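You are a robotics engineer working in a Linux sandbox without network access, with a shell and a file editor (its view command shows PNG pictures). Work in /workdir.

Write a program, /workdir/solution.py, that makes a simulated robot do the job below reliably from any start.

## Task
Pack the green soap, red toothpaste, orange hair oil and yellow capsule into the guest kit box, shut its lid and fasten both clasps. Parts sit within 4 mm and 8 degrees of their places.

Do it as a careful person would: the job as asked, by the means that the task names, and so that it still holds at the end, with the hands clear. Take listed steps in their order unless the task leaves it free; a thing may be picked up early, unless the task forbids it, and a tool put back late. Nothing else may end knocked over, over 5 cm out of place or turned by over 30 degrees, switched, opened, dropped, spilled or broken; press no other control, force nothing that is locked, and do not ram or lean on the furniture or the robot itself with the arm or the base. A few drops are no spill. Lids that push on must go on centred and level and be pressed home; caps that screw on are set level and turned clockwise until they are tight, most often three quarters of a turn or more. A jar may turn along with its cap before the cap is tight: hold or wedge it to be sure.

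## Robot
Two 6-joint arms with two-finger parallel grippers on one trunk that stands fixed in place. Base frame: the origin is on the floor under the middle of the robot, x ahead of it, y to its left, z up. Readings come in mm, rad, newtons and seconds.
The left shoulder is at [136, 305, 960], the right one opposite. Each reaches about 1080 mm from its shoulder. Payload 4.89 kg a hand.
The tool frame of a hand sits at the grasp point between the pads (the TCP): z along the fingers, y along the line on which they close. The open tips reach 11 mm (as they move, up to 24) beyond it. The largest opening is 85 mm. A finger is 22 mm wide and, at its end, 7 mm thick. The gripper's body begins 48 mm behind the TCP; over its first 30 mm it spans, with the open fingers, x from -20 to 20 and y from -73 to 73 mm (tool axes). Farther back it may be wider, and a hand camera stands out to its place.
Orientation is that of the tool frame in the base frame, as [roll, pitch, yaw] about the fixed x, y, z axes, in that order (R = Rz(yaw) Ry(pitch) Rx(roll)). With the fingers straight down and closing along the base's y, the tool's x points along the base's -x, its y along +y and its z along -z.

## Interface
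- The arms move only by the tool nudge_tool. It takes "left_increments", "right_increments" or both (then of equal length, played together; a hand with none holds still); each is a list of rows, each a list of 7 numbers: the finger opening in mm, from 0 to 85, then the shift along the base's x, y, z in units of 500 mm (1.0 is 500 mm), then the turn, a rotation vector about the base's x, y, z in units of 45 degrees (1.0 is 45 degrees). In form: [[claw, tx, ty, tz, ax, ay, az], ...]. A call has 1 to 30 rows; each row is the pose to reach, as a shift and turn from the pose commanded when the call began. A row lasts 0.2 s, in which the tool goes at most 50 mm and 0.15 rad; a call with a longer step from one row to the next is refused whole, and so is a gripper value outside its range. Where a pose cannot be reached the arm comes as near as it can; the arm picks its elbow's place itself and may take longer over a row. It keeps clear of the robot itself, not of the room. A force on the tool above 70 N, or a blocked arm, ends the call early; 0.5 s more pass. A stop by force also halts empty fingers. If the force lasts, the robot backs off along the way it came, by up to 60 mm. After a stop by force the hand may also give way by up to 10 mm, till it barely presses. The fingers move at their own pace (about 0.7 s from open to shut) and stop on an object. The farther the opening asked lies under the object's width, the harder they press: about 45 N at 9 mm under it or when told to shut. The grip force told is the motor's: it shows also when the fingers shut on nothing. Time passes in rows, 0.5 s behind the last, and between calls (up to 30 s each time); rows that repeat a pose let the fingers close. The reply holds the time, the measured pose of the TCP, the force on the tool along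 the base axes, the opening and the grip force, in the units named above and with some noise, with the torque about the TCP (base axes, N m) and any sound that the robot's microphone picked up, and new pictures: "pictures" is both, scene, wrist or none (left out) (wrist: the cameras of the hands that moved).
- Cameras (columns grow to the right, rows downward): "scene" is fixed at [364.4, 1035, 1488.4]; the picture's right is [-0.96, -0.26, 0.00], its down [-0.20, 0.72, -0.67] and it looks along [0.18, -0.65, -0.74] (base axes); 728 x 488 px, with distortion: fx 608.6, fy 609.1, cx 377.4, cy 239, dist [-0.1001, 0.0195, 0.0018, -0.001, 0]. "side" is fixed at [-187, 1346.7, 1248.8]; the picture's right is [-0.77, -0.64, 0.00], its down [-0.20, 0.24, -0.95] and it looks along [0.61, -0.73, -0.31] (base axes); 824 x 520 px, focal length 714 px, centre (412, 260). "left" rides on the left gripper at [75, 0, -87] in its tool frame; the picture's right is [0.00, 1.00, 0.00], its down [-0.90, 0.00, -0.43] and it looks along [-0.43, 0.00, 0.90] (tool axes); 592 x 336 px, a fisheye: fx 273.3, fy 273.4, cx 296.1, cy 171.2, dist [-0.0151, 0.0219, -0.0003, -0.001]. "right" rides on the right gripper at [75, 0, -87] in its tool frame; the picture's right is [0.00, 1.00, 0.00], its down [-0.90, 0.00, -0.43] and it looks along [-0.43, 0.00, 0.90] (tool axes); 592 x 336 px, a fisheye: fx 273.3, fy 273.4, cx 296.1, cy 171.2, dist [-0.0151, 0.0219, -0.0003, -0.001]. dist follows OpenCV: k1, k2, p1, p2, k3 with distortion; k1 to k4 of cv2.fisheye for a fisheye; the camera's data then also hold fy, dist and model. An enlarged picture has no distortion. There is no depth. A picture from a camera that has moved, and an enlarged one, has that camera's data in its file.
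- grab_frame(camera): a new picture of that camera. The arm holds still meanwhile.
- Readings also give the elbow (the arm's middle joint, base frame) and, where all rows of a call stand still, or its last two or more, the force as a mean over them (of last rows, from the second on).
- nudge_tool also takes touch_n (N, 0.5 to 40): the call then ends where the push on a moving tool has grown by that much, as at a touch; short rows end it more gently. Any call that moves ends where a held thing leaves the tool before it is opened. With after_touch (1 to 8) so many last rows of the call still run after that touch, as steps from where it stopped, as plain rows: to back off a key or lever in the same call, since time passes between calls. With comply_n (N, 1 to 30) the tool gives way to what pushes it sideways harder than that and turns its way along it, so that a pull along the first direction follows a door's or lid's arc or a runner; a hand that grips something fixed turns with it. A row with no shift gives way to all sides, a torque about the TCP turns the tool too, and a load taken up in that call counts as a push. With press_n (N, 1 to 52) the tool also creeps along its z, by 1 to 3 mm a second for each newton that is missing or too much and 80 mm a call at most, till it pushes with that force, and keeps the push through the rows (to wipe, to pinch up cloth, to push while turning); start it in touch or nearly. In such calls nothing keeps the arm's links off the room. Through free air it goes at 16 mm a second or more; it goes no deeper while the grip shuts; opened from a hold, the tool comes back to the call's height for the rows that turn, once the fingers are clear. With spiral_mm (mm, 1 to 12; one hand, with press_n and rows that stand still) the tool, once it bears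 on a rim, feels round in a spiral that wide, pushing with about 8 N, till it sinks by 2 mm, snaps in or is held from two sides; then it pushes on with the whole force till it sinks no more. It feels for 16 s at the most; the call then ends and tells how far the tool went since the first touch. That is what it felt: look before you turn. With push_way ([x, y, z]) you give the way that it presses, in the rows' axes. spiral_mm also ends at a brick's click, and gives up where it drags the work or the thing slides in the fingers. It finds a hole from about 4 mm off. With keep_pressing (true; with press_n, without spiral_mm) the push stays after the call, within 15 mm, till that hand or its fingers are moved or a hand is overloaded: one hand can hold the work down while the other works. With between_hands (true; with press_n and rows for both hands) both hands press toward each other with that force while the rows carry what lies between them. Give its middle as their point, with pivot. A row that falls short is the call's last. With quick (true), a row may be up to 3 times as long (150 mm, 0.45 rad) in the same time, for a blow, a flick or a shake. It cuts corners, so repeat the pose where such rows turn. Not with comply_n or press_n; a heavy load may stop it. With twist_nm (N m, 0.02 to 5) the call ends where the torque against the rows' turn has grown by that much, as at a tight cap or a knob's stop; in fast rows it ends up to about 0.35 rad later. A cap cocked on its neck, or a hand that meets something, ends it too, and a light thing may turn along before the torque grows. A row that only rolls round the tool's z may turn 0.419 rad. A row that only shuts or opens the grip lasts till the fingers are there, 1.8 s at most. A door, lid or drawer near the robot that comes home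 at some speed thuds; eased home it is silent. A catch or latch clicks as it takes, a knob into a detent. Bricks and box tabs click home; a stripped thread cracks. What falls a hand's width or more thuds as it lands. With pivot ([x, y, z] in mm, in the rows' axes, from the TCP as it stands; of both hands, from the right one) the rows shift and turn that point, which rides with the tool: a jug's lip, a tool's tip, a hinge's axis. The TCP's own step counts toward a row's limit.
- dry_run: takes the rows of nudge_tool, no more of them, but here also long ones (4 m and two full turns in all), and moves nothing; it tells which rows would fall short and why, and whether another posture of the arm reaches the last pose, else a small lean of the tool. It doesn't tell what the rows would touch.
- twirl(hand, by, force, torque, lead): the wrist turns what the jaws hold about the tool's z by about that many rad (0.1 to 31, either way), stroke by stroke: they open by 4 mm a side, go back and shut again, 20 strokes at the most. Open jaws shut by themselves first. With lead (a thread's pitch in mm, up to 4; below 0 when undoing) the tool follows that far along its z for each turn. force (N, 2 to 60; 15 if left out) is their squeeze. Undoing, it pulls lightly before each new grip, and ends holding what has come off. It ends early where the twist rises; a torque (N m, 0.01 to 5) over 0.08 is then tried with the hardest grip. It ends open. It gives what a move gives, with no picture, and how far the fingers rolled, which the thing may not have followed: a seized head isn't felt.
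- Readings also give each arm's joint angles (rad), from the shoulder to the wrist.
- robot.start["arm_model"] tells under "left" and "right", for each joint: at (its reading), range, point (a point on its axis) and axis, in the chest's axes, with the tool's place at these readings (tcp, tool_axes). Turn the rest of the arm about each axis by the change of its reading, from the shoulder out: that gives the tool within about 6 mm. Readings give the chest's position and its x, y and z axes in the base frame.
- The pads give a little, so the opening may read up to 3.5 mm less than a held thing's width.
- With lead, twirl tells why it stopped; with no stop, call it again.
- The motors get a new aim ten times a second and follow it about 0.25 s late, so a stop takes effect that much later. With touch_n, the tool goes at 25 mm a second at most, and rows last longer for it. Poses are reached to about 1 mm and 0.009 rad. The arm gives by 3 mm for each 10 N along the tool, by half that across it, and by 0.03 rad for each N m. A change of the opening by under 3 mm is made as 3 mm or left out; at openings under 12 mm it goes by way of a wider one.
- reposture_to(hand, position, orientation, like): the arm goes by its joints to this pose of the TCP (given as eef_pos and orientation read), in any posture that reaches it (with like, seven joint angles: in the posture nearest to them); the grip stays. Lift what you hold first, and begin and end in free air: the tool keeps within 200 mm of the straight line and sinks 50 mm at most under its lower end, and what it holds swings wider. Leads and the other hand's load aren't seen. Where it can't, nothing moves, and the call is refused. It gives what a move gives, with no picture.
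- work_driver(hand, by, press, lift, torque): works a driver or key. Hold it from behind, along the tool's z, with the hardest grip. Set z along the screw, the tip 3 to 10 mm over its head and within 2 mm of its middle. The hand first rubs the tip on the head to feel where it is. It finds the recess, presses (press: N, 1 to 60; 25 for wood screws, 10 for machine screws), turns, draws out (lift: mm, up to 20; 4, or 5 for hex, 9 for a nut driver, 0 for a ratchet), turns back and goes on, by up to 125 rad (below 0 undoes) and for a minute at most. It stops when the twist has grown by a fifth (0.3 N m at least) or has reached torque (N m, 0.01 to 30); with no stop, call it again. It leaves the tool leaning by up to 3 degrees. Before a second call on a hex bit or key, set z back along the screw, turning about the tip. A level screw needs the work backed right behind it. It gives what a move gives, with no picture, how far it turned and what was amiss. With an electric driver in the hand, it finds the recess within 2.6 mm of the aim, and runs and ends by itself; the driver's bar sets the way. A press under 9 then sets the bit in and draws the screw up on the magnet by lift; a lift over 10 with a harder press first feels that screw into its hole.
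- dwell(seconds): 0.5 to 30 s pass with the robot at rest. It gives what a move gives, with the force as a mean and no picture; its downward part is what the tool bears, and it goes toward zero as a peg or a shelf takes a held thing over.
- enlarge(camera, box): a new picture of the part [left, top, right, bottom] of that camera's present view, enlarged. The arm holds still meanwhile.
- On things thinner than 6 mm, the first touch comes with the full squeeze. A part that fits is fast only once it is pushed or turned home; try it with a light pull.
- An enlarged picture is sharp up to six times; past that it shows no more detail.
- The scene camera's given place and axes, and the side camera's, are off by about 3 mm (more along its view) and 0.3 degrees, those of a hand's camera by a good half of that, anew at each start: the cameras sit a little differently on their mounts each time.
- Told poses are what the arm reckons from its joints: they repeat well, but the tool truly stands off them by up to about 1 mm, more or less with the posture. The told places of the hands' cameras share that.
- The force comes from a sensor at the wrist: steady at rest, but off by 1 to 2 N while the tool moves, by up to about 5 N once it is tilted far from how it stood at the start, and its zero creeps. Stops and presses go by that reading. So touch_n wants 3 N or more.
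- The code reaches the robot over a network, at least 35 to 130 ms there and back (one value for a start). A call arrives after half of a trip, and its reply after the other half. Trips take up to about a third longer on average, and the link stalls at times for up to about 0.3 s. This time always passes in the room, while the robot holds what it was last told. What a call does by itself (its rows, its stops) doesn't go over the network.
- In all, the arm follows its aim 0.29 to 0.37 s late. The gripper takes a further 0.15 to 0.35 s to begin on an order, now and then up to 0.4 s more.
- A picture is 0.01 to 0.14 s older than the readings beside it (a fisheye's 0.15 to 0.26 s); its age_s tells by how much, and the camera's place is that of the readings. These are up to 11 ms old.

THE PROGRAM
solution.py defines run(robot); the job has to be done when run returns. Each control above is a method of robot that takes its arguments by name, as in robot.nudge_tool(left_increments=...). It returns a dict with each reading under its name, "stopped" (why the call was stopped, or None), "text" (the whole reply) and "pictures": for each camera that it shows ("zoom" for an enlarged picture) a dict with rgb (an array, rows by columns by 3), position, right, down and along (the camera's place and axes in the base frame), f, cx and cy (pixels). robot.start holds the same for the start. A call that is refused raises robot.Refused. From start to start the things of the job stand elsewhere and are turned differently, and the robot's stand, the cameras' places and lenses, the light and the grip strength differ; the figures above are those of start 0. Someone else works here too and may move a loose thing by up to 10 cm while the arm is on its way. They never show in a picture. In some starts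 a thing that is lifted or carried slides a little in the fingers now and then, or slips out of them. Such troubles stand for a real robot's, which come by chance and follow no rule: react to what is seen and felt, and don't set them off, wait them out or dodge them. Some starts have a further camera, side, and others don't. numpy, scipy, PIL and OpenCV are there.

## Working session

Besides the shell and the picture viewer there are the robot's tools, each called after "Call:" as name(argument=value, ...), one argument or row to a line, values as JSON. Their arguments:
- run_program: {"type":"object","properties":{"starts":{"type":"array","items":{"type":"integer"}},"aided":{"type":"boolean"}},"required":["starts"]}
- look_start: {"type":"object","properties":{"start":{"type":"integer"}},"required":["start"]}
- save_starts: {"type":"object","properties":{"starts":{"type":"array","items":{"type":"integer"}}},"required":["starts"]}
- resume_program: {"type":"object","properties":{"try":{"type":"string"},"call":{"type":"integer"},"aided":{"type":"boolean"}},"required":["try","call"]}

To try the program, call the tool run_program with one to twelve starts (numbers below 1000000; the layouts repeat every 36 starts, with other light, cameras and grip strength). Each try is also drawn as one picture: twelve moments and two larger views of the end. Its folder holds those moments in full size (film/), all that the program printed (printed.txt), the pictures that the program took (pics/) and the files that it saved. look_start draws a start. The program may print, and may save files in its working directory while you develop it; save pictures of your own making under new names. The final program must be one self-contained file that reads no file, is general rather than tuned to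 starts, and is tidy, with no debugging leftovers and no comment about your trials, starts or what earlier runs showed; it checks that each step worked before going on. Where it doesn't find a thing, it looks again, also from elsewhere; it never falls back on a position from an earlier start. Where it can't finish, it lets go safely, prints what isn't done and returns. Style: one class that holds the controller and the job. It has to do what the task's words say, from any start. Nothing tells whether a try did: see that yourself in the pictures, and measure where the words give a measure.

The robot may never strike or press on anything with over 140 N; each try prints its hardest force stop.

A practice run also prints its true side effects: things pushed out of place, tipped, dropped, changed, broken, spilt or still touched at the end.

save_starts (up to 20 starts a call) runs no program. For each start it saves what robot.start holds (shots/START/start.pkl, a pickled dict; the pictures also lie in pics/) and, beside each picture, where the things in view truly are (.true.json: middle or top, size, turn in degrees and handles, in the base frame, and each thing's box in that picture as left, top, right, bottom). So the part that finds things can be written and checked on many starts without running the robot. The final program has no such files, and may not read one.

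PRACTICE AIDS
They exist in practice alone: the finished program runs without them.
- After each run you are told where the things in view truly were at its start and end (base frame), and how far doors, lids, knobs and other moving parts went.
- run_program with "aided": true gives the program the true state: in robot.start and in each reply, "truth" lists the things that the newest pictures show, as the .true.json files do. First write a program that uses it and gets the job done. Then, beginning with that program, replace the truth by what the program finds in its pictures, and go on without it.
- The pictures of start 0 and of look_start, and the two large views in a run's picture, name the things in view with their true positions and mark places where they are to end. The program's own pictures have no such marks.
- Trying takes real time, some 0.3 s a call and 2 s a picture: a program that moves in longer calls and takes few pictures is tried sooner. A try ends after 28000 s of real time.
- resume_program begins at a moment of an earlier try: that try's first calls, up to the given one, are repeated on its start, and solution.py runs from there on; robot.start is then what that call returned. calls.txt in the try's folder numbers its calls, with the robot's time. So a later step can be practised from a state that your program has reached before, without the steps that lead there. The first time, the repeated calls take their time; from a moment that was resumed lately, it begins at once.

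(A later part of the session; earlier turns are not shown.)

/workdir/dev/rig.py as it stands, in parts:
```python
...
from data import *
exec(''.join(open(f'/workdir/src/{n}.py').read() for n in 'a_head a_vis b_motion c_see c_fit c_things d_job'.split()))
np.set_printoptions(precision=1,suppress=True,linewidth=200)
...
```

```bash
cd /workdir && sed -n 520,1020p solution.py
```

```text
            self.gains[camera] = len(pixels), np.clip(gains / gains[1], 0.7, 1.4)
        return self.gains[camera][1]

    def set_colours(self, view, gains):
        rgb = view.rgb * np.float32(gains)
        smooth = cv2.GaussianBlur(rgb, (0, 0), 0.7)
        hue, view.saturation, view.value = cv2.split(cv2.cvtColor(smooth, cv2.COLOR_RGB2HSV))
        view.hue, view.white = wrap(hue - 120) + 120, np.log(rgb.min(2) + 25)
        view.warm = ramp(np.log((rgb[..., 0] + 25) / (rgb[..., 2] + 25)) - 0.05, 0.45) * view.free

    def hide(self, view, points):
        """Mark the hull of these points as a part of the view that tells nothing."""
        local = apply(inv(view.pose), points)
        local = local[local[:, 2] > 5]
        if len(local) > 2:
            cv2.fillConvexPoly(view.free, cv2.convexHull(project(view, local).round().astype(np.int32)), 0)

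    def hide_fingers(self, view, hand):
        half = self.readings[f"{hand}_width"] / 2
        tip = tip_reach(2 * half)
        pad = ((half - 0.5, tip + 1), (half + 9, tip + 1), (half + 17, tip - 10), (half + 20, tip - 36),
               (half - 0.5, tip - 38))
        links = ((half + 2, tip - 34), (half + 34, tip - 40), (half + 42, tip - 55), (70, -72), (8, -72))
        palm = ((0, -62), (45, -62), (45, -85), (0, -85))
        for side, (section, depth) in product((1, -1), ((pad, 12), (links, 19), (palm, 24))):
            self.hide(view, apply(self.tool(hand), [(x, side * y, z) for y, z in section for x in (-depth, depth)]))

    def hide_item(self, view, name, pose):
        length, breadth, height = ITEMS[name].size
        radius = 24 if name == "capsule" else 1
        lines = [outline(length / 2 + 1, breadth / 2 + 1, radius, z)[:, 0] for z in (2, height - 2)]
        self.hide(view, apply(pose, np.vstack(lines)))

    def ground(self, view, mask, height):
        """The points at a height over the table that the marked pixels show."""
        rays = np.c_[(np.c_[columns, rows] - view.centre) / view.f, np.ones(len(rows))] @ view.pose[:3, :3].T
        rays = rays[rays[:, 2] < -0.1]
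        return view.pose[:3, 3] + rays * (TABLE + height - view.pose[2, 3]) / rays[:, 2:]

    def scale(self, view, point):
        """Pixels per mm at a point."""
        return view.f / max(80, apply(inv(view.pose), point)[2])

    def colour(self, view, name):
        """How much each pixel has the colour of an item, from 0 to 1; glare pales a colour and shifts its hue."""
        item = ITEMS[name]
        inside = np.minimum(view.hue - item.hue[0], item.hue[1] - view.hue) + 35 * np.maximum(0, 0.55 - view.saturation)
        return ramp(inside, 4) * ramp(view.saturation - item.saturation, 0.16) * ramp(view.value - 14, 10) * view.free

    def blue(self, view):
        inside = np.minimum(view.hue - 165, 255 - view.hue)
        return ramp(inside, 10) * ramp(view.saturation - 0.08, 0.06) * ramp(view.value - 50, 20) * view.free

    def ridges(self, view, point, blur):
        """Thin white lines near a point, widened by blur (mm); clutter counts against itself."""
        scale = self.scale(view, point)
        size = 2 * int(max(2, 2.5 * scale)) + 1
        lines = cv2.morphologyEx(cv2.GaussianBlur(view.white, (0, 0), 0.7), cv2.MORPH_TOPHAT, np.ones((size, size)))
        lines = np.clip((lines - 0.03) / 0.12, 0, 1) * view.free
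        return cv2.GaussianBlur(lines, (0, 0), blur * scale) - 0.7 * cv2.blur(lines, (3 * size, 3 * size))

    def best_pose(self, view, layers, spots, yaws):
        """Of upright poses at these spots, the one whose points lie best on the layers (image, points, weight)."""
        camera = inv(view.pose)
        origins = apply(camera, spots).astype(np.float32)[:, None]
        scores = np.zeros((len(yaws), len(spots)))
        for (index, yaw), (image, points, weight) in product(enumerate(yaws), layers):
            turned = (points @ (camera @ spin(z=yaw))[:3, :3].T).astype(np.float32)
            scores[index] += weight * sample(image, project(view, origins + turned)).mean(1)
        turn, spot = np.unravel_index(np.argmax(scores), scores.shape)
        return shift(*spots[spot]) @ spin(z=yaws[turn]), scores.max()

    def thinned(self, points, step):
        """One spot on the table's level for each grid cell that holds a point, the fullest cells first."""
        cells, counts = np.unique((points[:, :2] / step).round(), axis=0, return_counts=True)
        cells = cells[np.argsort(-counts)[:8000]]
        return np.c_[cells * step, np.full(len(cells), TABLE)]
    # Fitting models to edges

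    def match_edges(self, part, state, reach):
        """Seek the edge of each segment of a part up to reach mm to either side."""
        view = part.view
        local = apply(part.pose(state), part.segments)
        ends = project(view, local)
        scale = view.f / np.maximum(local[..., 2].mean(1), 20)
        normals = unit(ends[:, 1] - ends[:, 0])[:, ::-1] * (1, -1)
        normals *= np.sign(((ends[:, 0] - ends.mean((0, 1))) * normals).sum())
        grain = max(0.2, 0.3 / np.median(scale))
        offsets = np.arange(-int(reach / grain) - 10, int(reach / grain) + 11) * grain
        across = offsets[:, None] * (normals * scale[:, None])[:, None]
        lines = [across + (ends[:, :1] * share + ends[:, 1:] * (1 - share)) for share in (0.2, 0.5, 0.8)]
        profile = ndimage.gaussian_filter1d(sum(sample(part.image, line) for line in lines) / 3, 2.0, axis=1)
        if part.ridge:
            strength = profile - np.maximum(np.roll(profile, 8, 1), np.roll(profile, -8, 1))
            strength = np.where(profile >= ndimage.maximum_filter1d(profile, 7, axis=1) - 0.03, strength, 0) / 0.08
        else:
            strength = (np.roll(profile, 3, 1) - np.roll(profile, -3, 1)) / 0.25
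        free = ndimage.minimum_filter1d(sample(view.free, lines[1]), 13, axis=1) > 0
        strength = np.where(abs(offsets) <= reach, strength, 0)
        peaks = (strength >= ndimage.maximum_filter1d(strength, 9, axis=1)) & (strength > 1) & free
        best = np.argmax(peaks * np.minimum(strength, 3) / (1 + 2 * (offsets / reach) ** 2), axis=1)
        found = peaks.any(1)
        return Record(part=part, points=part.segments.mean(1)[found], normals=(normals / scale[:, None])[found],
                      pixels=lines[1][np.arange(len(best)), best][found], visible=free[:, len(offsets) // 2].sum())

    def fit(self, parts, spread, reaches=(5, 3, 2, 1.2), state=None):
        """Least squares on edges. parts(state) lists what is to be seen, spread is the prior of the state.

        Returns the state, its uncertainty and the share of the visible segments that lie on an edge.
        """
        spread = np.array(spread, float)
        state = np.zeros(len(spread)) if state is None else np.array(state, float)
        for reach in reaches:
            matches = [self.match_edges(part, state, reach) for part in parts(state)]

            def misses(trial):
                return np.concatenate([((project(m.part.view, apply(m.part.pose(trial), m.points)) - m.pixels)
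                                        * m.normals).sum(1) for m in matches])

            for tolerance in reach * np.array([1, 0.5, 0.3, 0.3]):
                miss = misses(state)
                slopes = np.stack([(misses(state + step) - miss) / 0.01 for step in 0.01 * np.eye(len(state))], 1)
                weighted = slopes.T / (1 + (miss / tolerance) ** 2) ** 2
                information = weighted @ slopes + np.diag(spread ** -2)
                state = state - np.linalg.solve(information, weighted @ miss + state / spread ** 2)
        share = (abs(misses(state)) < reach / 2).sum() / max(20, sum(m.visible for m in matches))
        return Record(state=state, doubt=np.sqrt(np.diag(inv(information))), share=share)

    # The leaflet and the table

    def match_leaflet(self, view):
        """The leaflet's pose by the items pictured on it, starting from the largest toothpaste; or None."""
        spots = self.thinned(self.ground(view, self.colour(view, "toothpaste") * (view.value > 70) > 0.7, 37), 8)
        if not len(spots):
            return None
        foot = shift(-119, -21.5)
        sheet = foot @ spin(x=60)
        paper = ramp(view.white - np.log(125), 0.3) * (1 - self.blue(view))
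        layers = [(cv2.GaussianBlur(self.colour(view, name), (0, 0), 1),
                   apply(sheet, np.pad(marks, ((0, 0), (0, 1)))), 1) for name, marks in LEAFLET_MARKS.items()]
        layers += [(paper, apply(sheet, corners(range(-190, 200, 38), (16, 245), (0,))), 1),
                   (self.blue(view), corners(range(-310, 80, 38), (-36,), (0,)), 1)]
        pose, _ = self.best_pose(view, layers, spots, np.arange(0, 360, 3))
        pose, score = self.best_pose(view, layers, grid(pose[:3, 3], 12, 2), yaw_of(pose) + np.arange(-4, 4.5, 0.5))
        return pose @ foot if score > 3.2 else None

    def find_leaflet(self, view):
        """The view's colour cast is not known yet, so a warm and a cool one are tried as well."""
        for warmth in (1, 1.15, 0.9, 1.3):
            self.set_colours(view, (1 / warmth, 1, warmth))
            self.leaflet = self.match_leaflet(view)
            if self.leaflet is not None:
                self.fit_leaflet([view], (14, 8, 5))
                break

    def fit_leaflet(self, views, reaches):
        """Set the leaflet by the edges of its white sheet."""
        start = self.leaflet
        edges = apply(spin(x=60) @ shift(y=157), outline(210, 150.5, 1, 0, 12))
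        parts = [Record(view=view, image=view.white, ridge=False, segments=edges,
                        pose=lambda state, view=view: inv(view.pose) @ nudged(start, state)) for view in views]
        self.leaflet = nudged(start, self.fit(lambda _: parts, (2, 2, 0.5), reaches).state)

    def map_table(self, view):
        """Add the blue top that this view shows before the leaflet to the map of the table."""
        rows, columns = np.indices(self.table_map.shape)
        points = np.stack([10 * columns + 5, 10 * rows - 1195, np.full(rows.shape, TABLE)], -1)
        along, behind, _ = np.moveaxis(apply(inv(self.leaflet), points), -1, 0)
        stand = (abs(along) < 210) & (behind > -25) & (behind < 190)
        blue = sample(self.blue(view), project(view, apply(inv(view.pose), points))) > 0.6
        labels, _ = ndimage.label(ndimage.binary_opening(blue & (behind < 190)) | stand | self.table_map)
        top = labels == labels[stand].max(initial=-1)
        self.table_map |= ndimage.binary_fill_holes(ndimage.binary_closing(top, iterations=9))

    def cell(self, spots):
        """The index of a spot, or of many, in the map of the table."""
        cells = np.clip(np.asarray(spots)[..., 1::-1] / 10 + (120, 0), 0, np.array(self.table_map.shape) - 1)
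        return tuple(cells.astype(int).T)

    def before_leaflet(self, points):
        """Those of the points that are over the table near the leaflet."""
        return points[self.table_map[self.cell(points)] & (norm(points - self.leaflet[:3, 3], axis=1) < 700)]

    def inland(self, blocks=()):
        """For each cell of the map, its distance from the table's edge and from these blocks."""
        bare = self.table_map.astype(np.uint8)
        for pose, low, high in blocks:
            rows, columns = self.cell(apply(pose, corners(*zip(low, high))))
            cv2.fillConvexPoly(bare, cv2.convexHull(np.int32(np.c_[columns, rows])), 0)
        return 10 * ndimage.distance_transform_edt(bare)

    # The box

    def box_points(self, margin):
        """Points round the box and its lid, for framing a picture."""
        body = corners((-76 - margin, 76 + margin), (-50 - margin, 50 + margin), (0, 32))
        lid = apply(lid_pose(self.lid), corners((-76 - margin / 2, 76 + margin / 2), (-72,), (41,)))
        return apply(self.box, body if self.held else np.vstack([body, lid]))

    def box_parts(self, view, pose):
        """The lines to fit; pose(state) is the box in the camera's frame. A shut lid's edges blur with the rim."""
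        beneath = Record(**{**vars(view), "free": view.free.copy()})
        for name in filter(self.in_box, self.items):
            self.hide_item(beneath, name, self.items[name])
        lines = ((beneath, BODY_LINES[0]), (view, LID_LINES[0] if self.lid < 1 else BODY_LINES[1]))
        return [Record(view=seen, image=view.white, ridge=True, pose=pose, segments=outline(*line))
                for seen, line in lines]

    def match_box(self, view, spots, yaws, blur):
        """The pose among these at which the box's lines lie best on white ones, and how well they do."""
        body = np.vstack([outline(*line, 6 * blur)[:, 0] for line in BODY_LINES])
        lid = np.vstack([outline(*line, 6 * blur)[:, 0] for line in LID_LINES[:2]])
        image = self.ridges(view, spots.mean(0), blur)
        layers = [(image, body, 1), (image, apply(lid_pose(self.lid), lid), 1 if self.lid < 1 else 0.3)]
        return self.best_pose(view, layers, spots, yaws)

    def clasp_contrast(self, view, box, distances, height):
        """How much whiter than its surroundings each clasp is at these distances before the box's middle."""
        points = corners(CLASPS, distances, (-3, 3, -13, 13))
        points = np.c_[points[:, 0] + points[:, 2], -points[:, 1], np.full(len(points), height)]
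        white = sample(view.white, project(view, apply(inv(view.pose) @ box, points))).reshape(2, -1, 4)
        return white[..., :2].mean(2) - white[..., 2:].mean(2)

    def find_box(self, view, least):
        """The box's pose as a view from afar shows it, or None if the best match scores under least."""
        middle = apply(self.leaflet, (0, -150, 0))
        size = int(70 * self.scale(view, middle))
        density = cv2.blur(np.maximum(self.ridges(view, middle, 2), 0) * (view.saturation < 0.3), (size, size))
        spots = self.thinned(self.before_leaflet(self.ground(view, density > 0.02, 25)), 5)
        if not len(spots):
            return None
        pose, _ = self.match_box(view, spots, np.arange(0, 180 if self.lid < 1 else 360, 4), 2.5)
        pose, score = self.match_box(view, grid(pose[:3, 3], 12, 1.5), yaw_of(pose) + np.arange(-6, 7), 1.2)
        if score < (least if self.lid < 1 else 0.25):
            return None
        ways = [pose, pose @ spin(z=180)]
        if self.box is not None:
            return min(ways, key=lambda way: abs(wrap(yaw_of(way) - yaw_of(self.box))))
        return self.clasps_first([view], pose)

    def clasps_first(self, views, pose):
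        """Of the two ways round, the one that has the open clasps at the front."""
        return max((pose, pose @ spin(z=180)),
                   key=lambda way: sum(self.clasp_contrast(view, way, (56, 60, 64), 39).mean() for view in views))

    def fit_box(self, view, starts):
        """The box's exact pose near one of these rough ones, or None if its lines are not there."""
        best, most = None, 0.4
        for start in starts:
            parts = self.box_parts(view, lambda state: inv(view.pose) @ nudged(start, state))
            result = self.fit(lambda _: parts, (5, 5, 3), (3, 2, 1.2) if self.hand in self.mount_error else (4, 3, 2.5))
            if result.share > most and result.doubt.max() < 0.7:
                best, most = nudged(start, result.state), result.share
        return best

    def locate_box(self, view, reach, turn):
        """Find the box near where it was last seen; returns whether it is there."""
        def matched(pose, span, step, turns, blur):
            return self.match_box(view, grid(pose[:3, 3], span, step), yaw_of(pose) + turns, blur)[0]

        rough = matched(self.box, reach, 4, np.arange(-turn, turn + 1, 3), 2)
        starts = [matched(near, 6, 1.5, np.arange(-3, 4), 1) for near in (self.box, rough)]
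        pose = self.fit_box(view, [self.box, *starts])
        if pose is not None:
            self.set_box(pose)
        return pose is not None

    def set_box(self, pose):
        """The box has moved to this pose, and what lies in it with it."""
        for name in self.items:
            if self.in_box(name):
                self.items[name] = pose @ inv(self.box) @ self.items[name]
        self.box = pose

    def measure_lid(self, view):
        """Take the lid's angle from the lines that the body does not explain; in doubt it stays as it is."""
        camera = inv(view.pose) @ self.box
        image = self.ridges(view, self.box[:3, 3], 0.8)
        body = [project(view, apply(camera, outline(*line)[:, 0])).round().astype(np.int32) for line in BODY_LINES]
        cv2.polylines(image, body, True, 0, int(4 * self.scale(view, self.box[:3, 3])) + 1)
        lines = np.vstack([outline(*line)[:, 0] for line in LID_LINES + LID_LINES[:1]])
        angles = np.arange(0, 171, 0.5)
        scores = sample(image, project(view, np.array([apply(camera @ lid_pose(a), lines) for a in angles]))).mean(1)
        best = np.argmax(scores * np.where(abs(angles - self.lid) < 6, 1.5, 1))
        if scores[best] > 0.1:
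            self.lid = angles[best] * (angles[best] > 2.5)

    # The items

    def item_parts(self, name, view, start):
        """parts(state) for an item's coloured silhouette; the state is how far it lies from a pose."""
        hull = coloured_hull(name)
        size = 2 * int(1.3 * self.scale(view, start[:3, 3])) + 1
        image = view.warm if tilt_of(start) > 90 else self.colour(view, name)
        image = cv2.morphologyEx(image, cv2.MORPH_CLOSE, np.ones((size, size)))
        solid = np.maximum(image, ndimage.binary_erosion(ndimage.binary_fill_holes(image > 0.5), iterations=2))

        def pose(state):
            return inv(view.pose) @ nudged(start, state)

        label = Record(view=view, image=1 - image, ridge=False, pose=pose,
                       segments=outline(24, 10.2, 0.5, 15.2, 2.5) - (18.8, 0, 0))

        def parts(state):
            pixels = project(view, apply(pose(state), hull)).astype(np.float32)
            ring = hull[cv2.convexHull(pixels, returnPoints=False).ravel()]
            silhouette = Record(view=view, image=solid, ridge=False, segments=segments(ring, 2.5), pose=pose)
            return [silhouette, label] if name == "hair oil" else [silhouette]

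        return parts

    def match_item(self, view, name, spots, yaws):
        """The pose among these that has the item's colour inside and none round it, and how well it does."""
        length, breadth, height = ITEMS[name].size
        if name == "hair oil":
            inside = np.vstack([corners((-48, -44, 14, 18), (-7, 0, 7), (12,)), corners((24, 29), (0,), (11,))])
        else:
            inset = 9 if name == "capsule" else 5
            inside = outline(length / 2 - inset, breadth / 2 - inset, 15 if name == "capsule" else 1, 11, 8)[:, 0]
        ray = view.pose[:3, 3] - spots.mean(0)
        margin = 5 + 0.4 * height * norm(ray[:2]) / ray[2]
        ring = outline(length / 2 + margin, breadth / 2 + margin, 29 if name == "capsule" else 5, height / 2, 10)[:, 0]
        image = cv2.GaussianBlur(self.colour(view, name), (0, 0), 1.5 * self.scale(view, spots.mean(0)))
        return self.best_pose(view, [(image, inside, 1), (image, ring, -1.5)], spots, yaws)

    def find_item(self, view, name):
        """The item's pose wherever on the table a view shows it, or None."""
        spots = self.thinned(self.before_leaflet(self.ground(view, self.colour(view, name) > 0.6, 11)), 3)
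        if not len(spots):
            return None
        if name == "hair oil":
            spots = self.thinned((spots[:, None] + grid(np.zeros(3), 14, 7)).reshape(-1, 3), 3)
        pose, score = self.match_item(view, name, spots, np.arange(0, 1 if name == "capsule" else 360, 6))
        return pose if score > 0.4 else None

    def match_overturned(self, view, tilt):
        """The likeliest pose of a capsule that has tipped over by this much, by the ring of its brim."""
        spots = self.before_leaflet(grid(apply(self.laid_flat("capsule"), (0, 0, 15)), 120, 3))
        if not len(spots):
            return None
        edges = cv2.morphologyEx(view.warm, cv2.MORPH_GRADIENT, np.ones((3, 3)))
        image = cv2.GaussianBlur(np.minimum(edges, 0.6), (0, 0), 1.5 * self.scale(view, spots.mean(0)))
        brim = apply(tumbled(0, tilt), outline(24, 24, 24, 0, 6)[:, 0])
        return self.best_pose(view, [(image, brim, 1)], spots, range(0, 360, 15))[0] @ tumbled(0, tilt)

    def fit_item(self, views, name, starts, flat=True):
        """The best fit of an item near one of these rough poses, with the share of its outline that is there."""
        turn = 0.01 if name == "capsule" else 5
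        spread, reaches = ((5, 5, turn), (6, 4, 2.5, 2)) if flat else ((9, 9, turn, 9, 9, 9), (16, 12, 9, 6, 4, 2.5, 2))
        best = Record(pose=starts[0], share=0)
        for start in starts:
            models = [self.item_parts(name, view, start) for view in views]
            result = self.fit(lambda state: [part for parts in models for part in parts(state)], spread, reaches)
            if result.share > best.share and result.doubt[:2].max() < 1:
                best = Record(pose=nudged(start, result.state), share=result.share)
        return best

    def middle(self, name):
        return apply(self.items[name], (0, 0, ITEMS[name].size[2] / 2))

    def laid_flat(self, name):
        """The pose that an item has if it lies flat where it was last known."""
        height = ITEMS[name].place[2] * self.in_box(name)
        return shift(z=height) @ on_table(*self.middle(name)[:2], yaw_of(self.items[name]))

    def locate_item(self, view, name):
        """Find an item lying flat near where it was last known; returns how far from there it is."""
        known = self.laid_flat(name)
        turns = {"capsule": np.zeros(1), "hair oil": np.r_[-24:25:3, 156:205:3]}.get(name, np.r_[-24:25:3])
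        start, score = self.match_item(view, name, grid(known[:3, 3], 26, 2), yaw_of(known) + turns)
        found = self.fit_item([view], name, [known, start])
        if score < 0.35 or found.share < 0.45:
            return np.inf
        self.items[name] = found.pose
        return norm(between(known, found.pose))

    # Looking

    def look_from(self, spot, heading=None, height=CRUISE, back=20):
        """Bring the hand's camera over a spot, turned as near to a heading as there is room for."""
        if heading is None:
            heading = yaw_of(self.tool() @ DOWN)
        sideways = np.cross(unit((spot - self.shoulder[self.hand]) * (1, 1, 0)), (0, 0, 1))
        above = shift(back, 0, height) @ DOWN
        poses = [shift(*spot[:2], TABLE) @ spin(*sideways * lean) @ spin(z=heading + turn) @ above
                 for turn in (0, 30, -30, 60, -60, 90, -90, 135, -135, 180) for lean in (0, 8, -8, 16, 25)]
        rooms = self.room(poses, 85, self.all_blocks())
        self.travel(poses[np.argmax(np.minimum(rooms, 10))], None if self.held else 85)

    def overview(self, camera, field=None):
        """A view of the table, or None as long as the leaflet that marks it has not been found."""
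        if self.leaflet is None:
            self.find_leaflet(self.look(camera, field, with_leaflet=True))
        if self.leaflet is None:
            return None
        table = apply(self.leaflet, corners((-480, 380), (-400, 60), (0,)))
        return self.look(camera, table if field is None else field)

    def overview_from_hand(self, hand, lean, turn):
        """Point a resting hand's camera into the room for an overview."""
        working, self.hand = self.hand, hand
        rest = self.tool()
        inward = -np.sign(self.shoulder[hand][1])
        self.follow([shift(*rest[:3, 3]) @ spin(z=turn * inward) @ spin(y=-lean) @ DOWN], hold=2)
        view = self.overview(hand, apply(self.tool(), corners((-80, 150), (-380, 380), (350,))))
        self.follow([rest])
        self.hand = working
        return view

    def overviews(self):
        """Overviews from the fixed cameras, then from the hands."""
        for camera in ("scene", "side"):
            if camera in self.cameras:
                yield self.overview(camera)
        for aim, hand in product(((25, 45), (25, 0), (10, -45), (10, 90), (40, 30)), HANDS):
            yield self.overview_from_hand(hand, *aim)

    def survey(self, wanted=("box", *ITEMS)):
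        """With the arms out of the way, look from one place after another till these things are found."""
        missing = list(wanted)
        if not missing:
            return
        self.park()
        for count, view in enumerate(filter(None, self.overviews())):
            self.map_table(view)
            least = max(0.3, 0.42 - 0.05 * count)
            for name in list(missing):
                pose = self.find_box(view, least) if name == "box" else self.find_item(view, name)
                if pose is None:
                    continue
                missing.remove(name)
                if name != "box":
                    self.items[name] = pose
                elif self.box is None:
                    self.box = pose
                else:
                    self.set_box(pose)
            if not missing:
                return
        raise RuntimeError("not found: " + ", ".join(missing))

    def see_item(self, name):
        """Find an item from just above it; returns how far it is from where it was last known."""
        length, breadth, height = ITEMS[name].size
        field = corners((-length / 2 - 30, length / 2 + 30), (-breadth / 2 - 30, breadth / 2 + 30), (0, height))
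        return self.locate_item(self.look(self.hand, apply(self.items[name], field)), name)

    def examine_item(self, name):
        """Look from two sides round where an item was last known; returns whether it is there, flat or not."""
        known, views = self.items[name], []
        for _ in range(2):
            self.look_from(known[:3, 3], yaw_of(self.tool() @ DOWN) + 120, back=0)
            views.append(self.look(self.hand, grid(known[:3, 3], 150, 150)))
            if name != "hair oil":
                self.hide_item(views[-1], "hair oil", self.items["hair oil"])
        starts = [known] + [self.find_item(view, name) for view in views]
        if name == "capsule":
            starts += [self.match_overturned(view, tilt) for view in views for tilt in (118, 165)]
        self.items[name] = self.fit_item(views, name, [pose for pose in starts if pose is not None], flat=False).pose
        starts = [self.items[name]]
        if name == "capsule":
            starts += [shift(*self.middle(name)) @ tumbled(*way) for way in product(range(0, 360, 45), (45, 118))]
        free = self.fit_item(views, name, starts, flat=False)
        self.items[name] = free.pose
        flat = self.fit_item(views, name, [self.laid_flat(name)])
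        if max(flat.share, free.share) < 0.4:
            self.items[name] = known
            return False
        if flat.share > 0.85 * free.share or abs(apply(flat.pose - free.pose, coloured_hull(name))).max() < 4.5:
            self.items[name] = flat.pose
        return True

    def search_item(self, name):
        """Look for an item round the place where it was last known, then on the whole table."""
        if not self.examine_item(name):
            self.survey([name])
            if not self.examine_item(name):
                raise RuntimeError(f"it is not clear how the {name} lies")

    def see_load(self, view):
        """Learn how far the held item has slid along the fingers; more than a little is a failure."""
        name, start = self.held.name, self.tool() @ self.held.pose
        spread = (6, 6, 0.01, 3) if name == "capsule" else (6, 1, 1, 3, 0.01, 5)
        result = self.fit(self.item_parts(name, view, start), spread, (9, 5, 3, 2))
        if result.share < 0.4 or abs(result.state[3:]).max() > 6 or norm(result.state[:2]) > 8:
            raise RuntimeError(f"the {name} has slid in the fingers")
        if norm(result.state[:2]) > 2.5:
            self.held.pose = nudged(self.held.pose, result.state[:2])

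    def see_box(self):
        """Find the box from where the hand is; returns whether it is about where it was."""
        view = self.look(self.hand, self.box_points(12))
        if self.held:
            self.see_load(view)
            self.hide_item(view, self.held.name, self.tool() @ self.held.pose)
        known = self.box
        return self.locate_box(view, 8, 3) and norm(between(known, self.box)) < 8

    def view_box(self, heading=None, height=CRUISE):
        """A view of the box from above, not edge-on to its lid; a box that is not there is looked for."""
```

```bash
cd /workdir && sed -n 1020,1320p solution.py
```

```text
        """A view of the box from above, not edge-on to its lid; a box that is not there is looked for."""
        for _ in range(3):
            behind = 25 - 25 * self.tool()[:3, 0] @ self.box[:3, 1] if 20 < self.lid < 100 else 0
            self.look_from(apply(self.box, (0, behind, 0)), heading, height)
            view = self.look(self.hand, self.box_points(25))
            if self.locate_box(view, 28, 9):
                return view
            self.look_from(self.box[:3, 3], height=280)
            if not self.locate_box(self.look(self.hand, grid(self.box[:3, 3], 190, 190)), 120, 45):
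                self.survey(["box"])
        raise RuntimeError("the box was not found")

    def inspect_box(self):
        """Look at the box, its lid and what lies open to view in it; what is not as expected gets a closer look."""
        view = self.view_box()
        self.measure_lid(view)
        if self.lid < 100 or self.held:
            return
        for name in filter(self.in_box, reversed(ITEMS)):
            under_bottle = (abs(apply(inv(self.items["hair oil"]), self.middle(name))[:2]) < (50, 18)).all()
            if name == "hair oil" or not under_bottle:
                known = self.items[name]
                moved = self.locate_item(view, name)
                if moved > 4 or moved > 2 and not self.in_place(name, 2):
                    self.items[name] = known
                    self.search_item(name)
                self.hide_item(view, name, self.items[name])

    def inspect_clasp(self, clasp):
        """Seen from right above, an open clasp stands out from the front wall and a fastened one does not."""
        spot = apply(self.box, (clasp, -52, 25))
        self.look_from(spot, height=150, back=62)
        contrast = self.clasp_contrast(self.look(self.hand, grid(spot, 45, 90)), self.box, (55, 56, 64), 25)
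        *near, far = contrast[CLASPS.index(clasp)]
        self.folds[clasp] = 0.0 if np.mean(near) < 0.12 else 30.0 if far < 0.12 else 95.0

    def review(self):
        """After a mishap, look again at the box, at what has fallen and at the items on the table."""
        fallen, self.fallen = self.fallen, None
        self.survey(name for name in filterfalse(self.in_box, ITEMS) if name != fallen and not self.tilted(name))
        self.use(self.packer)
        self.inspect_box()
        if fallen:
            self.search_item(fallen)

    def calibrate(self):
        """Learn how the hand's camera sits on its mount, from three views of the box; they also place the leaflet."""
        if self.hand in self.mount_error:
            return
        views, leaflet_views = [], []
        azimuth = self.posture(self.hand, np.array([self.box @ DOWN])).azimuth[0]
        for turn, height in ((0, 230), (90, 130), (-90, 160)):
            views.append(self.view_box(azimuth + turn, height))
            foot = apply(self.leaflet, corners((-220, 0, 220), (-20, 60), (0, 100)))
            leaflet_views.append(self.look(self.hand, foot, with_leaflet=True))
        box = self.box if self.mount_error else self.clasps_first(views, self.box)
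        parts = [part for view in views for part in self.box_parts(
            view, lambda state, view=view: inv(nudged(view.pose, state[3:])) @ nudged(box, state[:3]))]
        result = self.fit(lambda _: parts, (9, 9, 5, 5, 5, 0.5, 7, 0.5, 0.5), (8, 6, 4, 3, 2, 1.2, 1.2))
        if result.share < 0.55:
            raise RuntimeError("the views of the box do not agree")
        self.box, self.mount_error[self.hand] = nudged(box, result.state[:3]), nudged(np.eye(4), result.state[3:])
        self.fit_leaflet(leaflet_views, (22, 14, 8, 5))
    # The hand's poses at the box, in its frame; each function gives the ways to choose from

    def swing_ways(self, clasp, start, end, fold):
        """The lid is moved by a clasp pinched edge to edge.

        Up to half open the hand stays nearly upright and the clasp turns on its pin.
        Beyond that the hand turns with the lid and just lifts the box, which would tip otherwise.
        """
        upper = clasp == CLASPS[1]
        slope = np.radians(fold - 90 + start)
        outward = np.array([0, -np.cos(slope), np.sin(slope)])
        ways = []
        for extra, flip in product((0, 8, -8) if upper else (0,), (90, -90)):
            def hand(angle):
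                return spin(x=105 + extra - angle if upper else 5 - angle / 6.5) @ spin(z=flip) @ DOWN
            pinch = 16 * outward + 4 * hand(start)[:3, 2] if slope < 0.6 else 9 * outward
            grasp = shift(*pinch @ hand(start)[:3, :3] - (0, 0, tip_reach(11)))
            poses = []
            for part in np.sin(np.linspace(0, np.pi / 2, 30)):
                angle = start + (end - start) * part
                lift = upper * (2 if end > start else 1) * min(1, 6 * part, 5.7 - 6 * part)
                poses.append(shift(*apply(lid_pose(angle), (clasp, -48, 37)) + (0, 0, lift)) @ hand(angle) @ grasp)
            ways.append(np.array(poses))
        return ways

    def fasten_ways(self, clasp):
        """One fingertip rests on the lid while the other stands before the clasp."""
        pose = shift(clasp, 5.5, LID_TOP) @ spin(x=20) @ DOWN @ shift(0, -69 / 2, -tip_reach(69))
        return [np.array([shift(z=55) @ pose, pose]) @ spin(z=flip) for flip in (0, 180)]

    def push_ways(self, start):
        """The capsule is pushed into its corner, cradled between the edges of the two fingers."""
        place = np.array(ITEMS["capsule"].place[:2])
        way = unit(place - start)
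        heading = np.degrees(np.arctan2(way[1], way[0]))
        spots = [(*start - 33 * way, 50), (*start - 33 * way, 8), (*place - 28 * way, 8)]
        return [np.array([shift(*spot) @ spin(z=heading + flip) @ DOWN @ shift(z=-tip_reach(22)) for spot in spots])
                for flip in (0, 180)]

    def grasp(self, name, heading, along=0.0, pitch=0.0, roll=0.0):
        """The tool's pose in the frame of an item that it holds."""
        item = ITEMS[name]
        along += item.middle * np.cos(np.radians(heading))
        height = item.tips + 11 * np.sin(np.radians(abs(pitch))) * (item.tips < 8)
        return (spin(z=heading) @ shift(along, 0, height) @ spin(y=pitch) @ spin(x=roll) @ DOWN
                @ shift(z=-tip_reach(item.jaws[2])))

    def brim_grasp(self, heading, pitch):
        """The tool's pose in the frame of an overturned capsule."""
        return spin(z=heading) @ shift(z=1) @ spin(y=pitch) @ DOWN @ shift(z=9 - tip_reach(BRIM_JAWS[2]))

    def openings(self, name):
        return BRIM_JAWS if self.tilted(name, 70) else ITEMS[name].jaws

    def release_poses(self, name):
        """The item's poses in the box as it is let go; only the bottle has a right way round."""
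        item = ITEMS[name]
        flips = (0,) if name == "hair oil" else (0, 180)
        return [shift(*item.release) @ spin(z=item.heading + flip) for flip in flips]

    def headings(self, name):
        return range(0, 360, 30 if name == "capsule" else 180)

    def packing_grasp(self, name, pose, box, lid):
        """The best upright grasp that leads straight into the box: (room, grasp, release pose)."""
        width = ITEMS[name].jaws[0]
        fixed = self.fixed_blocks(self.packer)
        blocks = fixed + self.box_blocks(box, lid) + self.item_blocks(name)
        pairs = list(product([self.grasp(name, heading) for heading in self.headings(name)], self.release_poses(name)))
        takes = np.array([pose @ grasp for grasp, _ in pairs])
        gives = np.array([box @ release @ grasp for grasp, release in pairs])
        rooms = np.min([self.room(shift(z=z) @ poses, width, near, self.packer)
                        for z in (0, 50) for poses, near in ((takes, blocks), (gives, fixed))], axis=0)
        turns = abs(self.posture(self.packer, takes).roll - self.posture(self.packer, gives).roll)
        best = np.argmax(np.minimum(rooms, 10) - turns / 100)
        return (rooms[best], *pairs[best])

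    def work_room(self, hand, box, ways):
        """The room of this hand in the tightest of its tasks at a box that stands there."""
        blocks = self.fixed_blocks(hand)
        least = np.inf
        for options in ways:
            least = min(least, self.roomiest([box @ poses for poses in options], 50, blocks, hand)[1])
            if least < 0:
                break
        return least

    def choose_station(self):
        """Choose the hand that packs, and the nearest place for the box where it has room to."""
        ways = [self.fasten_ways(clasp) for clasp in CLASPS]
        ways += [self.swing_ways(CLASPS[1], HALF_OPEN, OPEN + 4, 95), self.swing_ways(CLASPS[0], 0, HALF_OPEN, 95),
                 self.push_ways(np.array(ITEMS["capsule"].release[:2]))]
        ways += [[np.array([shift(z=z) @ self.release_poses(name)[0] @ self.grasp(name, flip) for z in (0, 60)])
                  for flip in (0, 180)] for name in ITEMS]
        spots = np.array([self.box[:2, 3]] + [pose[:2, 3] for pose in self.items.values()])
        drawback = {hand: 60 * (norm(spots - self.shoulder[hand][:2], axis=1) > 940).sum() + 40 * (hand != self.packer)
                    for hand in HANDS}
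        inland = self.inland()
        footprint = corners((-76, 76), (-70, 50), (0,))
        for hand, away in sorted(product(HANDS, (0, 15, 30, 45, 70, 100, 130, 160, 200)),
                                 key=lambda option: drawback[option[0]] + option[1]):
            stations = [shift(*away * spin(z=angle)[:3, 0]) @ self.box for angle in range(0, 360, 20)]
            stations = [box for box in stations if inland[self.cell(box[:2, 3])] > 85
                        and apply(inv(self.leaflet) @ box, footprint)[:, 1].max() < -15] if away else [self.box]
            rooms = [self.work_room(hand, box, ways) for box in stations]
            if rooms and max(rooms) > (7 if away else 3):
                self.packer = hand
                return stations[np.argmax(rooms)]
        raise RuntimeError("the box is out of reach")

    # Handling things

    def take(self, name, plan, approach):
        """Pick an item up by the grasp that plan() gives for the place where it is last seen."""
        for _ in range(5):
            known, grasp = self.items[name], plan()
            self.travel(shift(z=50) @ known @ grasp, approach)
            moved = 0 if self.tilted(name) else self.see_item(name)
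            if moved < 5:
                break
            if moved == np.inf:
                self.search_item(name)
        else:
            raise RuntimeError(f"the {name} is not where it was seen")
        _, squeeze, expected, _ = self.openings(name)
        target = self.items[name] @ grasp
        self.move(shift(z=45) @ target, shift(z=28) @ target, step=20)
        self.lower(target)
        self.jaws(squeeze)
        if abs(self.width() - expected) > 3.5:
            self.jaws(approach)
            raise RuntimeError(f"the fingers did not get the {name}")
        self.held = Record(name=name, pose=inv(grasp))
        self.rise(CARRY - np.clip(self.items[name][2, 3] - TABLE, 0, FLOOR))

    def release(self):
        """Let the held item go and draw the fingers out."""
        name = self.held.name
        opening = self.openings(name)[3]
        self.items[name], self.held = self.tool() @ self.held.pose, None
        self.jaws(opening)
        self.rise(50)

    def loose_grasp(self, name, hand, width):
        """The plainest grasp with room that serves to move an item about: (room, grasp)."""
        options = product(self.headings(name), (0,) if name == "capsule" else (0, -14, 14),
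                          (0, -10, 10, -20, 20), (0, -6, 6))
        grasps = [self.grasp(name, *option) for option in sorted(options, key=lambda way: norm(way[1:]))]
        if self.tilted(name, 70):
            grasps = [self.brim_grasp(heading, pitch * side)
                      for pitch, heading, side in product(range(70, 181, 10), range(0, 360, 15), (1, -1))]
        poses = self.items[name] @ np.array(grasps)
        table = (np.eye(4), (0, -2000, 0), (2000, 2000, TABLE - 5))
        blocks = self.fixed_blocks(hand) + self.hollow_box_blocks() + self.item_blocks(name) + [table]
        shut = self.openings(name)[2]
        stages = ((50, width), (20, width), (0, width), (0, (width + shut) / 2), (0, shut))
        rooms = np.min([self.room(shift(z=z) @ poses, opening, blocks, hand) for z, opening in stages], axis=0)
        rooms = np.minimum(rooms, [LEAN - tilt_of(pose @ DOWN) for pose in poses])
        return rooms.max(), grasps[np.argmax(np.minimum(rooms, 4))]

    def relocate(self, name, station):
        """Move an item to a free spot from which it can be packed, or else make room for the fingers at it."""
        wide, *_, narrow = self.openings(name)
        ways = [(hand, width) for hand in sorted(HANDS, key=self.packer.__ne__) for width in (wide, narrow + 3)]
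        rooms = [min(2, self.loose_grasp(name, *way)[0]) for way in ways]
        hand, width = ways[np.argmax(rooms)]

        def plan():
            room, grasp = self.loose_grasp(name, hand, width)
            if room < -4:
                raise RuntimeError(f"the fingers have no room at the {name}")
            return grasp

        if max(rooms) < -2:
            self.make_room(name)
        else:
            self.use(hand)
            self.take(name, plan, width)
            self.put_aside(station)

    def make_room(self, name):
        """Free an item that the fingers cannot get round: swing the lid off it, or slide it into the open."""
        self.use(self.packer)
        spot = self.middle(name)
        if self.in_box(name):
            step = self.box[:2, 3] - spot[:2]
        elif self.lid > 100 and apply(inv(self.box), spot)[1] > 30:
            self.swing(CLASPS[1], HALF_OPEN)
            self.relocate(name, self.box)
            return
        else:
            clear = self.inland(self.fixed_blocks()[:1] + self.box_blocks(self.box, self.lid) + self.item_blocks(name))
            steps = [35 * spin(z=angle)[:2, 0] for angle in range(0, 360, 20)]
            step = steps[np.argmax(clear[self.cell(spot[:2] + steps)])]
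        self.slide_item(name, step)
        self.search_item(name)

    def put_aside(self, station):
        """Set the held item down, as upright as the hand can, on the nearest spot clear of the work at the box."""
        name, grasp = self.held.name, inv(self.held.pose)
        here = self.tool() @ self.held.pose
        tipped = spin(*unit(np.cross(grasp[:3, 2], (0, 0, -1))) * max(0, tilt_of(grasp @ DOWN) - LEAN))
        tipped = shift(z=max(0, -apply(tipped, coloured_hull(name))[:, 2].min())) @ tipped
        heading = yaw_of(self.tool() @ DOWN) - yaw_of(tipped @ grasp @ DOWN)
        front = apply(station, (0, -60, 0))[:2]
        inland = self.inland()
        spots = [here[:2, 3] + step for step in product(range(-400, 401, 25), repeat=2)]
        spots = [(spot, turn) for spot in spots if inland[self.cell(spot)] > 75 for turn in (0, 50, -50)]
        spots.sort(key=lambda spot: norm(spot[0] - here[:2, 3]) + 0.7 * norm(spot[0] - front) + abs(spot[1]))
        poses = np.array([on_table(*spot, heading + turn) for spot, turn in spots])
        blocks = self.all_blocks(name) + self.track_blocks(station)
        rooms = np.min([self.room(shift(z=z) @ poses @ tipped @ grasp, ITEMS[name].jaws[0], blocks, load=self.held)
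                        for z in (0, 50)], axis=0)
        for pose in poses[rooms > 18]:
            if self.packing_grasp(name, pose, station, OPEN)[0] > 9:
                self.travel(shift(z=CARRY) @ pose @ tipped @ grasp)
                self.feel(shift(z=-1) @ pose @ tipped @ grasp, 4, 5)
                self.release()
                if self.tilted(name):
                    self.search_item(name)
                return
        raise RuntimeError(f"there is no free spot for the {name}")

    def track_blocks(self, station):
        """The ground that the box covers on its way to its station."""
        offset = station[:3, 3] - self.box[:3, 3]
        return [(shift(*offset * part) @ self.box, (-76, -52, 0), (76, 50, 42)) for part in np.linspace(0, 1, 6)]

    def drag(self, spot, offset, turn, width, depth):
        """Press both fingertips lightly on a surface and slide it; they stand along the x axis of spot."""
        end = shift(*offset) @ spot @ spin(z=turn)
        ways = [np.array([shift(z=35) @ spot, spot, end]) @ spin(z=flip) @ spin(y=pitch) @ DOWN
                @ shift(z=-tip_reach(width)) for pitch in (0, 12, -12) for flip in (90, -90)]
        lid = self.box_blocks(self.box, self.lid)[1:] if self.lid > 8 else []
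        index, room = self.roomiest(ways, width, self.fixed_blocks() + lid)
        if room < -4:
            raise RuntimeError("there is no room to slide it")
        above, start, end = ways[index]
```

```bash
cd /workdir && sed -n 1320,1590p solution.py
```

```text
        above, start, end = ways[index]
        self.travel(above, width)
        if self.feel(shift(z=6) @ start, 2.5, 4):
            self.rise(4)
        if not self.feel(shift(z=-12) @ start, 1, 3):
            raise RuntimeError("the fingertips found nothing to slide")
        pressed = shift(z=-depth) @ self.tool()
        self.move(pressed, end @ inv(start) @ pressed, step=max(1, min(8, norm(offset) / 6)), turn=1.5, hold=1)
        self.rise(40)

    def slide_item(self, name, offset, turn=0.0):
        """Slide an item by its top; in the box the fingers keep off the walls, and press too lightly to move it."""
        length, _, height = ITEMS[name].size
        pose, tilted = self.items[name], self.tilted(name, 10)
        top = apply(pose, (1.5 * ITEMS[name].middle, 0, height / 2)) + (0, 0, height / 2 + 5 * tilted)
        if self.in_box(name):
            top = apply(self.box, np.clip(apply(inv(self.box), top), (-55, -28.5, 0), (55, 28.5, 99)))
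        self.drag(shift(*top) @ spin(z=yaw_of(pose)), offset, turn, 36 * (length > 60 and not tilted), 1.1)
        self.items[name] = shift(*offset) @ pose @ spin(z=turn)

    def slide_box(self, station):
        """Slide the box to another place on the table, by its lid or by what is uppermost in it."""
        top = FLOOR + sum(ITEMS[name].size[2] for name in ("soap", "hair oil") if self.in_box(name))
        spot, width = (shift(0, 8, LID_TOP), 70) if self.lid < 8 else (shift(-12, -3, top), 36)
        for _ in range(3):
            before = self.box[:2, 3]
            if norm(station[:2, 3] - before) < 5:
                return
            self.drag(self.box @ spot, station[:2, 3] - before, 0, width, 1.5 if self.lid < 8 else 3)
            self.set_box(shift(*station[:2, 3] - before) @ self.box)
            self.inspect_box()
            self.slid += self.box[:2, 3] - before
        raise RuntimeError("the box does not slide")

    def approach_box(self, pose, width):
        """Go to a pose in the box's frame, and see from there that the box has not moved."""
        known = self.box
        self.travel(known @ pose, width)
        if not self.see_box():
            self.inspect_box()
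            if norm(between(known, self.box)) > 12:
                raise RuntimeError("the box has been moved")
            self.travel(self.box @ pose, width)

    def swing(self, clasp, end):
        """Take the lid by a clasp and swing it to an angle."""
        start, upper = self.lid, clasp == CLASPS[1]
        poses = self.choose(self.swing_ways(clasp, start, end, self.folds[clasp]), 30, "swing the lid")
        self.approach_box(shift(z=45) @ poses[0], 30)
        poses = self.box @ poses
        self.move(shift(z=35) @ poses[0], poses[0], step=12)
        self.jaws(7 if upper else 11)
        if not 11.8 < self.width() < 15:
            raise RuntimeError("the fingers did not get the clasp")
        self.move(*poses[1:])
        self.lid = end
        if not upper:
            self.folds[clasp] = np.clip(self.folds[clasp] - (end - start) * 5.5 / 6.5, 25, 95)
        self.jaws(30)
        self.rise(45)
        self.inspect_box()

    def pack(self, name):
        """Carry an item from the table into the box."""
        chosen = Record()

        def plan():
            room, grasp, chosen.release = self.packing_grasp(name, self.items[name], self.box, self.lid)
            if room < 0 or self.tilted(name):
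                raise RuntimeError(f"the {name} has to be moved first")
            return grasp

        if self.tilted(name) or self.packing_grasp(name, self.items[name], self.box, self.lid)[0] < 0:
            self.relocate(name, self.box)
            self.use(self.packer)
            return
        self.take(name, plan, ITEMS[name].jaws[0])
        hover, inside = (shift(*(*ITEMS[name].entry, z) - chosen.release[:3, 3]) @ chosen.release
                         for z in (CARRY, RIM - 4))
        self.approach_box(hover @ inv(self.held.pose), None)
        hover, inside, release = self.box @ [hover, inside, chosen.release] @ inv(self.held.pose)
        self.move(hover, hold=1)
        self.lower(inside)
        self.move(shift(z=inside[2, 3] - release[2, 3]) @ release, step=1.5)
        self.lower(release, slack=7.5)
        self.release()

    def error(self, name):
        """How far an item lies from its place, in the box's axes, and how far it is turned."""
        offset = apply(inv(self.box), self.middle(name)) - ITEMS[name].place - (0, 0, ITEMS[name].size[2] / 2)
        turn = wrap(yaw_of(inv(self.box) @ self.items[name]), 360 / len(self.release_poses(name)))
        return offset, turn * (name != "capsule")

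    def in_place(self, name, slack):
        offset, turn = self.error(name)
        return norm(offset) < slack and np.hypot(turn, tilt_of(self.items[name])) < 2 * slack

    def tilted(self, name, angle=5):
        return tilt_of(self.items[name]) > angle

    def in_box(self, name):
        return (abs(apply(inv(self.box), self.middle(name))[:2]) < (76, 48)).all()

    def adjust(self, name):
        """Bring an item that lies in the box to its place."""
        offset, turn = self.error(name)
        behind = apply(inv(self.box), self.items[name][:3, 3]) + 33 * unit(offset)
        if name == "capsule" and not self.in_box("soap") and (abs(behind[:2]) < (50, 22)).all():
            poses = self.choose(self.push_ways(offset[:2] + ITEMS[name].place[:2]), 22, "push the capsule")
            self.approach_box(poses[0], 22)
            above, start, end = self.box @ poses
            self.move(above)
            self.lower(start)
            self.move(end, step=3, hold=1)
            self.move(shift(*4 * unit(start[:3, 3] - end[:3, 3])) @ end)
            self.rise(45)
            self.items[name] = self.box @ shift(*ITEMS[name].place)
        else:
            self.slide_item(name, -self.box[:2, :2] @ offset[:2], -np.clip(turn, -20, 20))

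    def fasten(self, clasp):
        """Press the lid home with one finger and snap the clasp shut with the other."""
        above, pose = self.choose(self.fasten_ways(clasp), 69, "fasten the clasp")
        self.approach_box(above, 69)
        pose = self.box @ pose
        self.move(self.box @ above, shift(z=29) @ pose)
        self.move(shift(z=5) @ pose, step=3)
        if not self.feel(shift(z=-6) @ pose, 1, 4):
            raise RuntimeError("the finger did not find the lid")
        for depth, width, inward in ((8.5, 63, 2.6), (3, 59, 1.7), (3, 55, 1.7)):
            self.follow([shift(z=-depth) @ self.tool()], step=1, hold=2)
            self.follow([shift(*inward * self.box[:3, 1]) @ self.tool()], grip=width, step=1, hold=3)
            clicked = "click" in self.readings["text"]
            if clicked:
                break
        self.follow([shift(z=12) @ self.tool()], grip=70, step=3, hold=1)
        self.rise(50)
        self.folds[clasp] = 0.0 if clicked else 30.0

    # The job

    def in_track(self, name, station):
        """Whether an item lies where the box would pass on its way to its station."""
        length, breadth, _ = ITEMS[name].size
        sides = corners(np.linspace(-length / 2, length / 2, 7), (-breadth / 2, breadth / 2), (5,))
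        return any(distance(apply(self.items[name], sides), block).min() < 10
                   for block in self.track_blocks(station)[1:])

    def prepare(self):
        """Unless the box is at its station: put it where a hand can work, and clear what it or its lid would block."""
        if self.station is not None and norm(between(self.station, self.box)) < 25:
            return
        self.station = None
        self.choose_station()
        self.use(self.packer)
        self.calibrate()
        station = self.choose_station()
        for least, name in product((4, 0), filterfalse(self.in_box, ITEMS)):
            if self.in_track(name, station) or self.packing_grasp(name, self.items[name], station, OPEN + 3)[0] < least:
                self.relocate(name, station)
        self.use(self.packer)
        self.calibrate()
        self.slide_box(station)
        self.station = self.box

    def open_lid(self):
        for _ in range(5):
            self.prepare()
            if self.lid > OPEN - 5:
                return
            self.swing(*((CLASPS[0], HALF_OPEN) if self.lid < HALF_OPEN - 10 else (CLASPS[1], OPEN)))
        raise RuntimeError("the lid does not open")

    def fill(self):
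        """Pack the items in order, and look after each move at all that lie in the box."""
        moves = dict.fromkeys(ITEMS, 0)
        while True:
            self.open_lid()
            last = max([0] + [index for index, name in enumerate(ITEMS) if self.in_box(name)])
            amiss = [name for index, name in enumerate(ITEMS)
                     if not self.in_place(name, 2.0 if index >= last and moves[name] < 4 else 3.4)]
            self.undone = [f"packing the {name}" for name in amiss] + self.undone[-2:]
            if not amiss:
                return
            name = list(ITEMS)[last] if list(ITEMS)[last] in amiss else amiss[0]
            moves[name] += 1
            if moves[name] > 6:
                raise RuntimeError(f"the {name} does not go into its place")
            steep = self.tilted(name, 5 if name == "capsule" or moves[name] > 3 else 35)
            if self.in_box(name) and not steep and abs(self.error(name)[1]) < 30:
                self.adjust(name)
            else:
                self.pack(name)
            self.inspect_box()

    def shut_lid(self):
        for _ in range(5):
            self.prepare()
            if self.lid < 8:
                self.undone.remove("shutting the lid")
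                return
            self.swing(*((CLASPS[1], HALF_OPEN) if self.lid > HALF_OPEN + 12 else (CLASPS[0], 0.0)))
        raise RuntimeError("the lid does not shut")

    def fasten_clasps(self):
        self.prepare()
        for clasp in CLASPS:
            if self.folds[clasp] > 12:
                self.fasten(clasp)
        self.inspect_box()
        for clasp in CLASPS:
            self.inspect_clasp(clasp)
        if max(self.folds.values()) > 12:
            raise RuntimeError("a clasp is still open")
        self.undone.remove("fastening the clasps")

    def restore_box(self):
        if norm(self.slid) > 20:
            self.slide_box(shift(*-self.slid) @ self.box)

    def let_go(self):
        """After a mishap: set down what is still held, open the fingers and draw them clear."""
        if self.held and self.width() > self.grip[self.hand] + 1:
            with suppress(RuntimeError):
                self.rise(max(1, TABLE + CARRY - (self.tool() @ self.held.pose)[2, 3]))
                self.put_aside(self.box)
                return
        if self.held:
            name, below = self.held.name, self.tool() @ self.held.pose
            if self.width() > self.grip[self.hand] + 1:
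                self.follow([shift(z=TABLE - below[2, 3]) @ self.tool()], step=5, touch_n=4)
            self.items[name], self.held, self.fallen = on_table(*below[:2, 3], yaw_of(below)), None, name
        self.jaws(min(85, self.width() + 8))
        self.follow([shift(z=np.clip(TABLE + CRUISE - self.tool()[2, 3], 0, 60)) @ self.tool()], step=15)

    def attempt(self, stage, tries):
        """Carry out a stage; after a mishap let go, look again and take it up from what is seen."""
        for count in range(tries):
            try:
                if count and stage != self.survey:
                    self.review()
                stage()
                return
            except (RuntimeError, self.robot.Refused) as trouble:
                print(f"{stage.__name__}: {trouble}")
                self.let_go()
        raise RuntimeError(f"{stage.__name__} failed {tries} times")

    def run(self):
        try:
            self.use(self.packer)
            for stage, tries in ((self.survey, 2), (self.open_lid, 10), (self.fill, 12), (self.shut_lid, 6),
                                 (self.fasten_clasps, 6), (self.restore_box, 3)):
                self.attempt(stage, tries)
        except (RuntimeError, self.robot.Refused) as trouble:
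            print(f"Stopped: {trouble}.")
        try:
            self.park()
        except (RuntimeError, self.robot.Refused) as trouble:
            print(f"The hand stays over the table: {trouble}.")
        print("Not done: " + ", ".join(self.undone) + "." if self.undone else "The guest kit is packed and fastened.")


def run(robot):
    GuestKitPacker(robot).run()
```

```bash
cd /workdir && python - <<'E'
import re
for f in "a_head a_vis b_motion c_see c_fit c_things d_job".split():
    t=open(f'src/{f}.py').read()
    print(f,repr(t[:40]),repr(t[-40:]))
E
grep -n -B1 '^    # [A-Z]' solution.py | grep -v '^--' | paste - - | cut -c1-150
```

```text
a_head '"""Pack the guest kit box as its leaflet' 'GE) @ spin(x=-angle) @ shift(*-HINGE)\n\n\n'
a_vis 'def outline(half_x, half_y, radius, z, s' 'ift(x, y, z) @ spin(roll, pitch, yaw)\n\n\n'
b_motion 'class GuestKitPacker:\n    """The control' ' way for the hand")\n        return best\n'
c_see '    # Pictures\n\n    def camera_pose(self' 'lls * step, np.full(len(cells), TABLE)]\n'
c_fit '    # Fitting models to edges\n\n    def m' '.diag(inv(information))), share=share)\n\n'
c_things '    # The leaflet and the table\n\n    def' '_leaflet(leaflet_views, (22, 14, 8, 5))\n'
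d_job "    # The hand's poses at the box, in it" 'robot):\n    GuestKitPacker(robot).run()\n'
221-	222:    # Moving
307-	308:    # Reach and room
468-        return best	469:    # Pictures
597-        return np.c_[cells * step, np.full(len(cells), TABLE)]	598:    # Fitting models to edges
648-	649:    # The leaflet and the table
711-	712:    # The box
807-	808:    # The items
896-	897:    # Looking
1082-        self.fit_leaflet(leaflet_views, (22, 14, 8, 5))	1083:    # The hand's poses at the box, in its frame; each function gives the ways to cho
1192-	1193:    # Handling things
1458-	1459:    # The job
```

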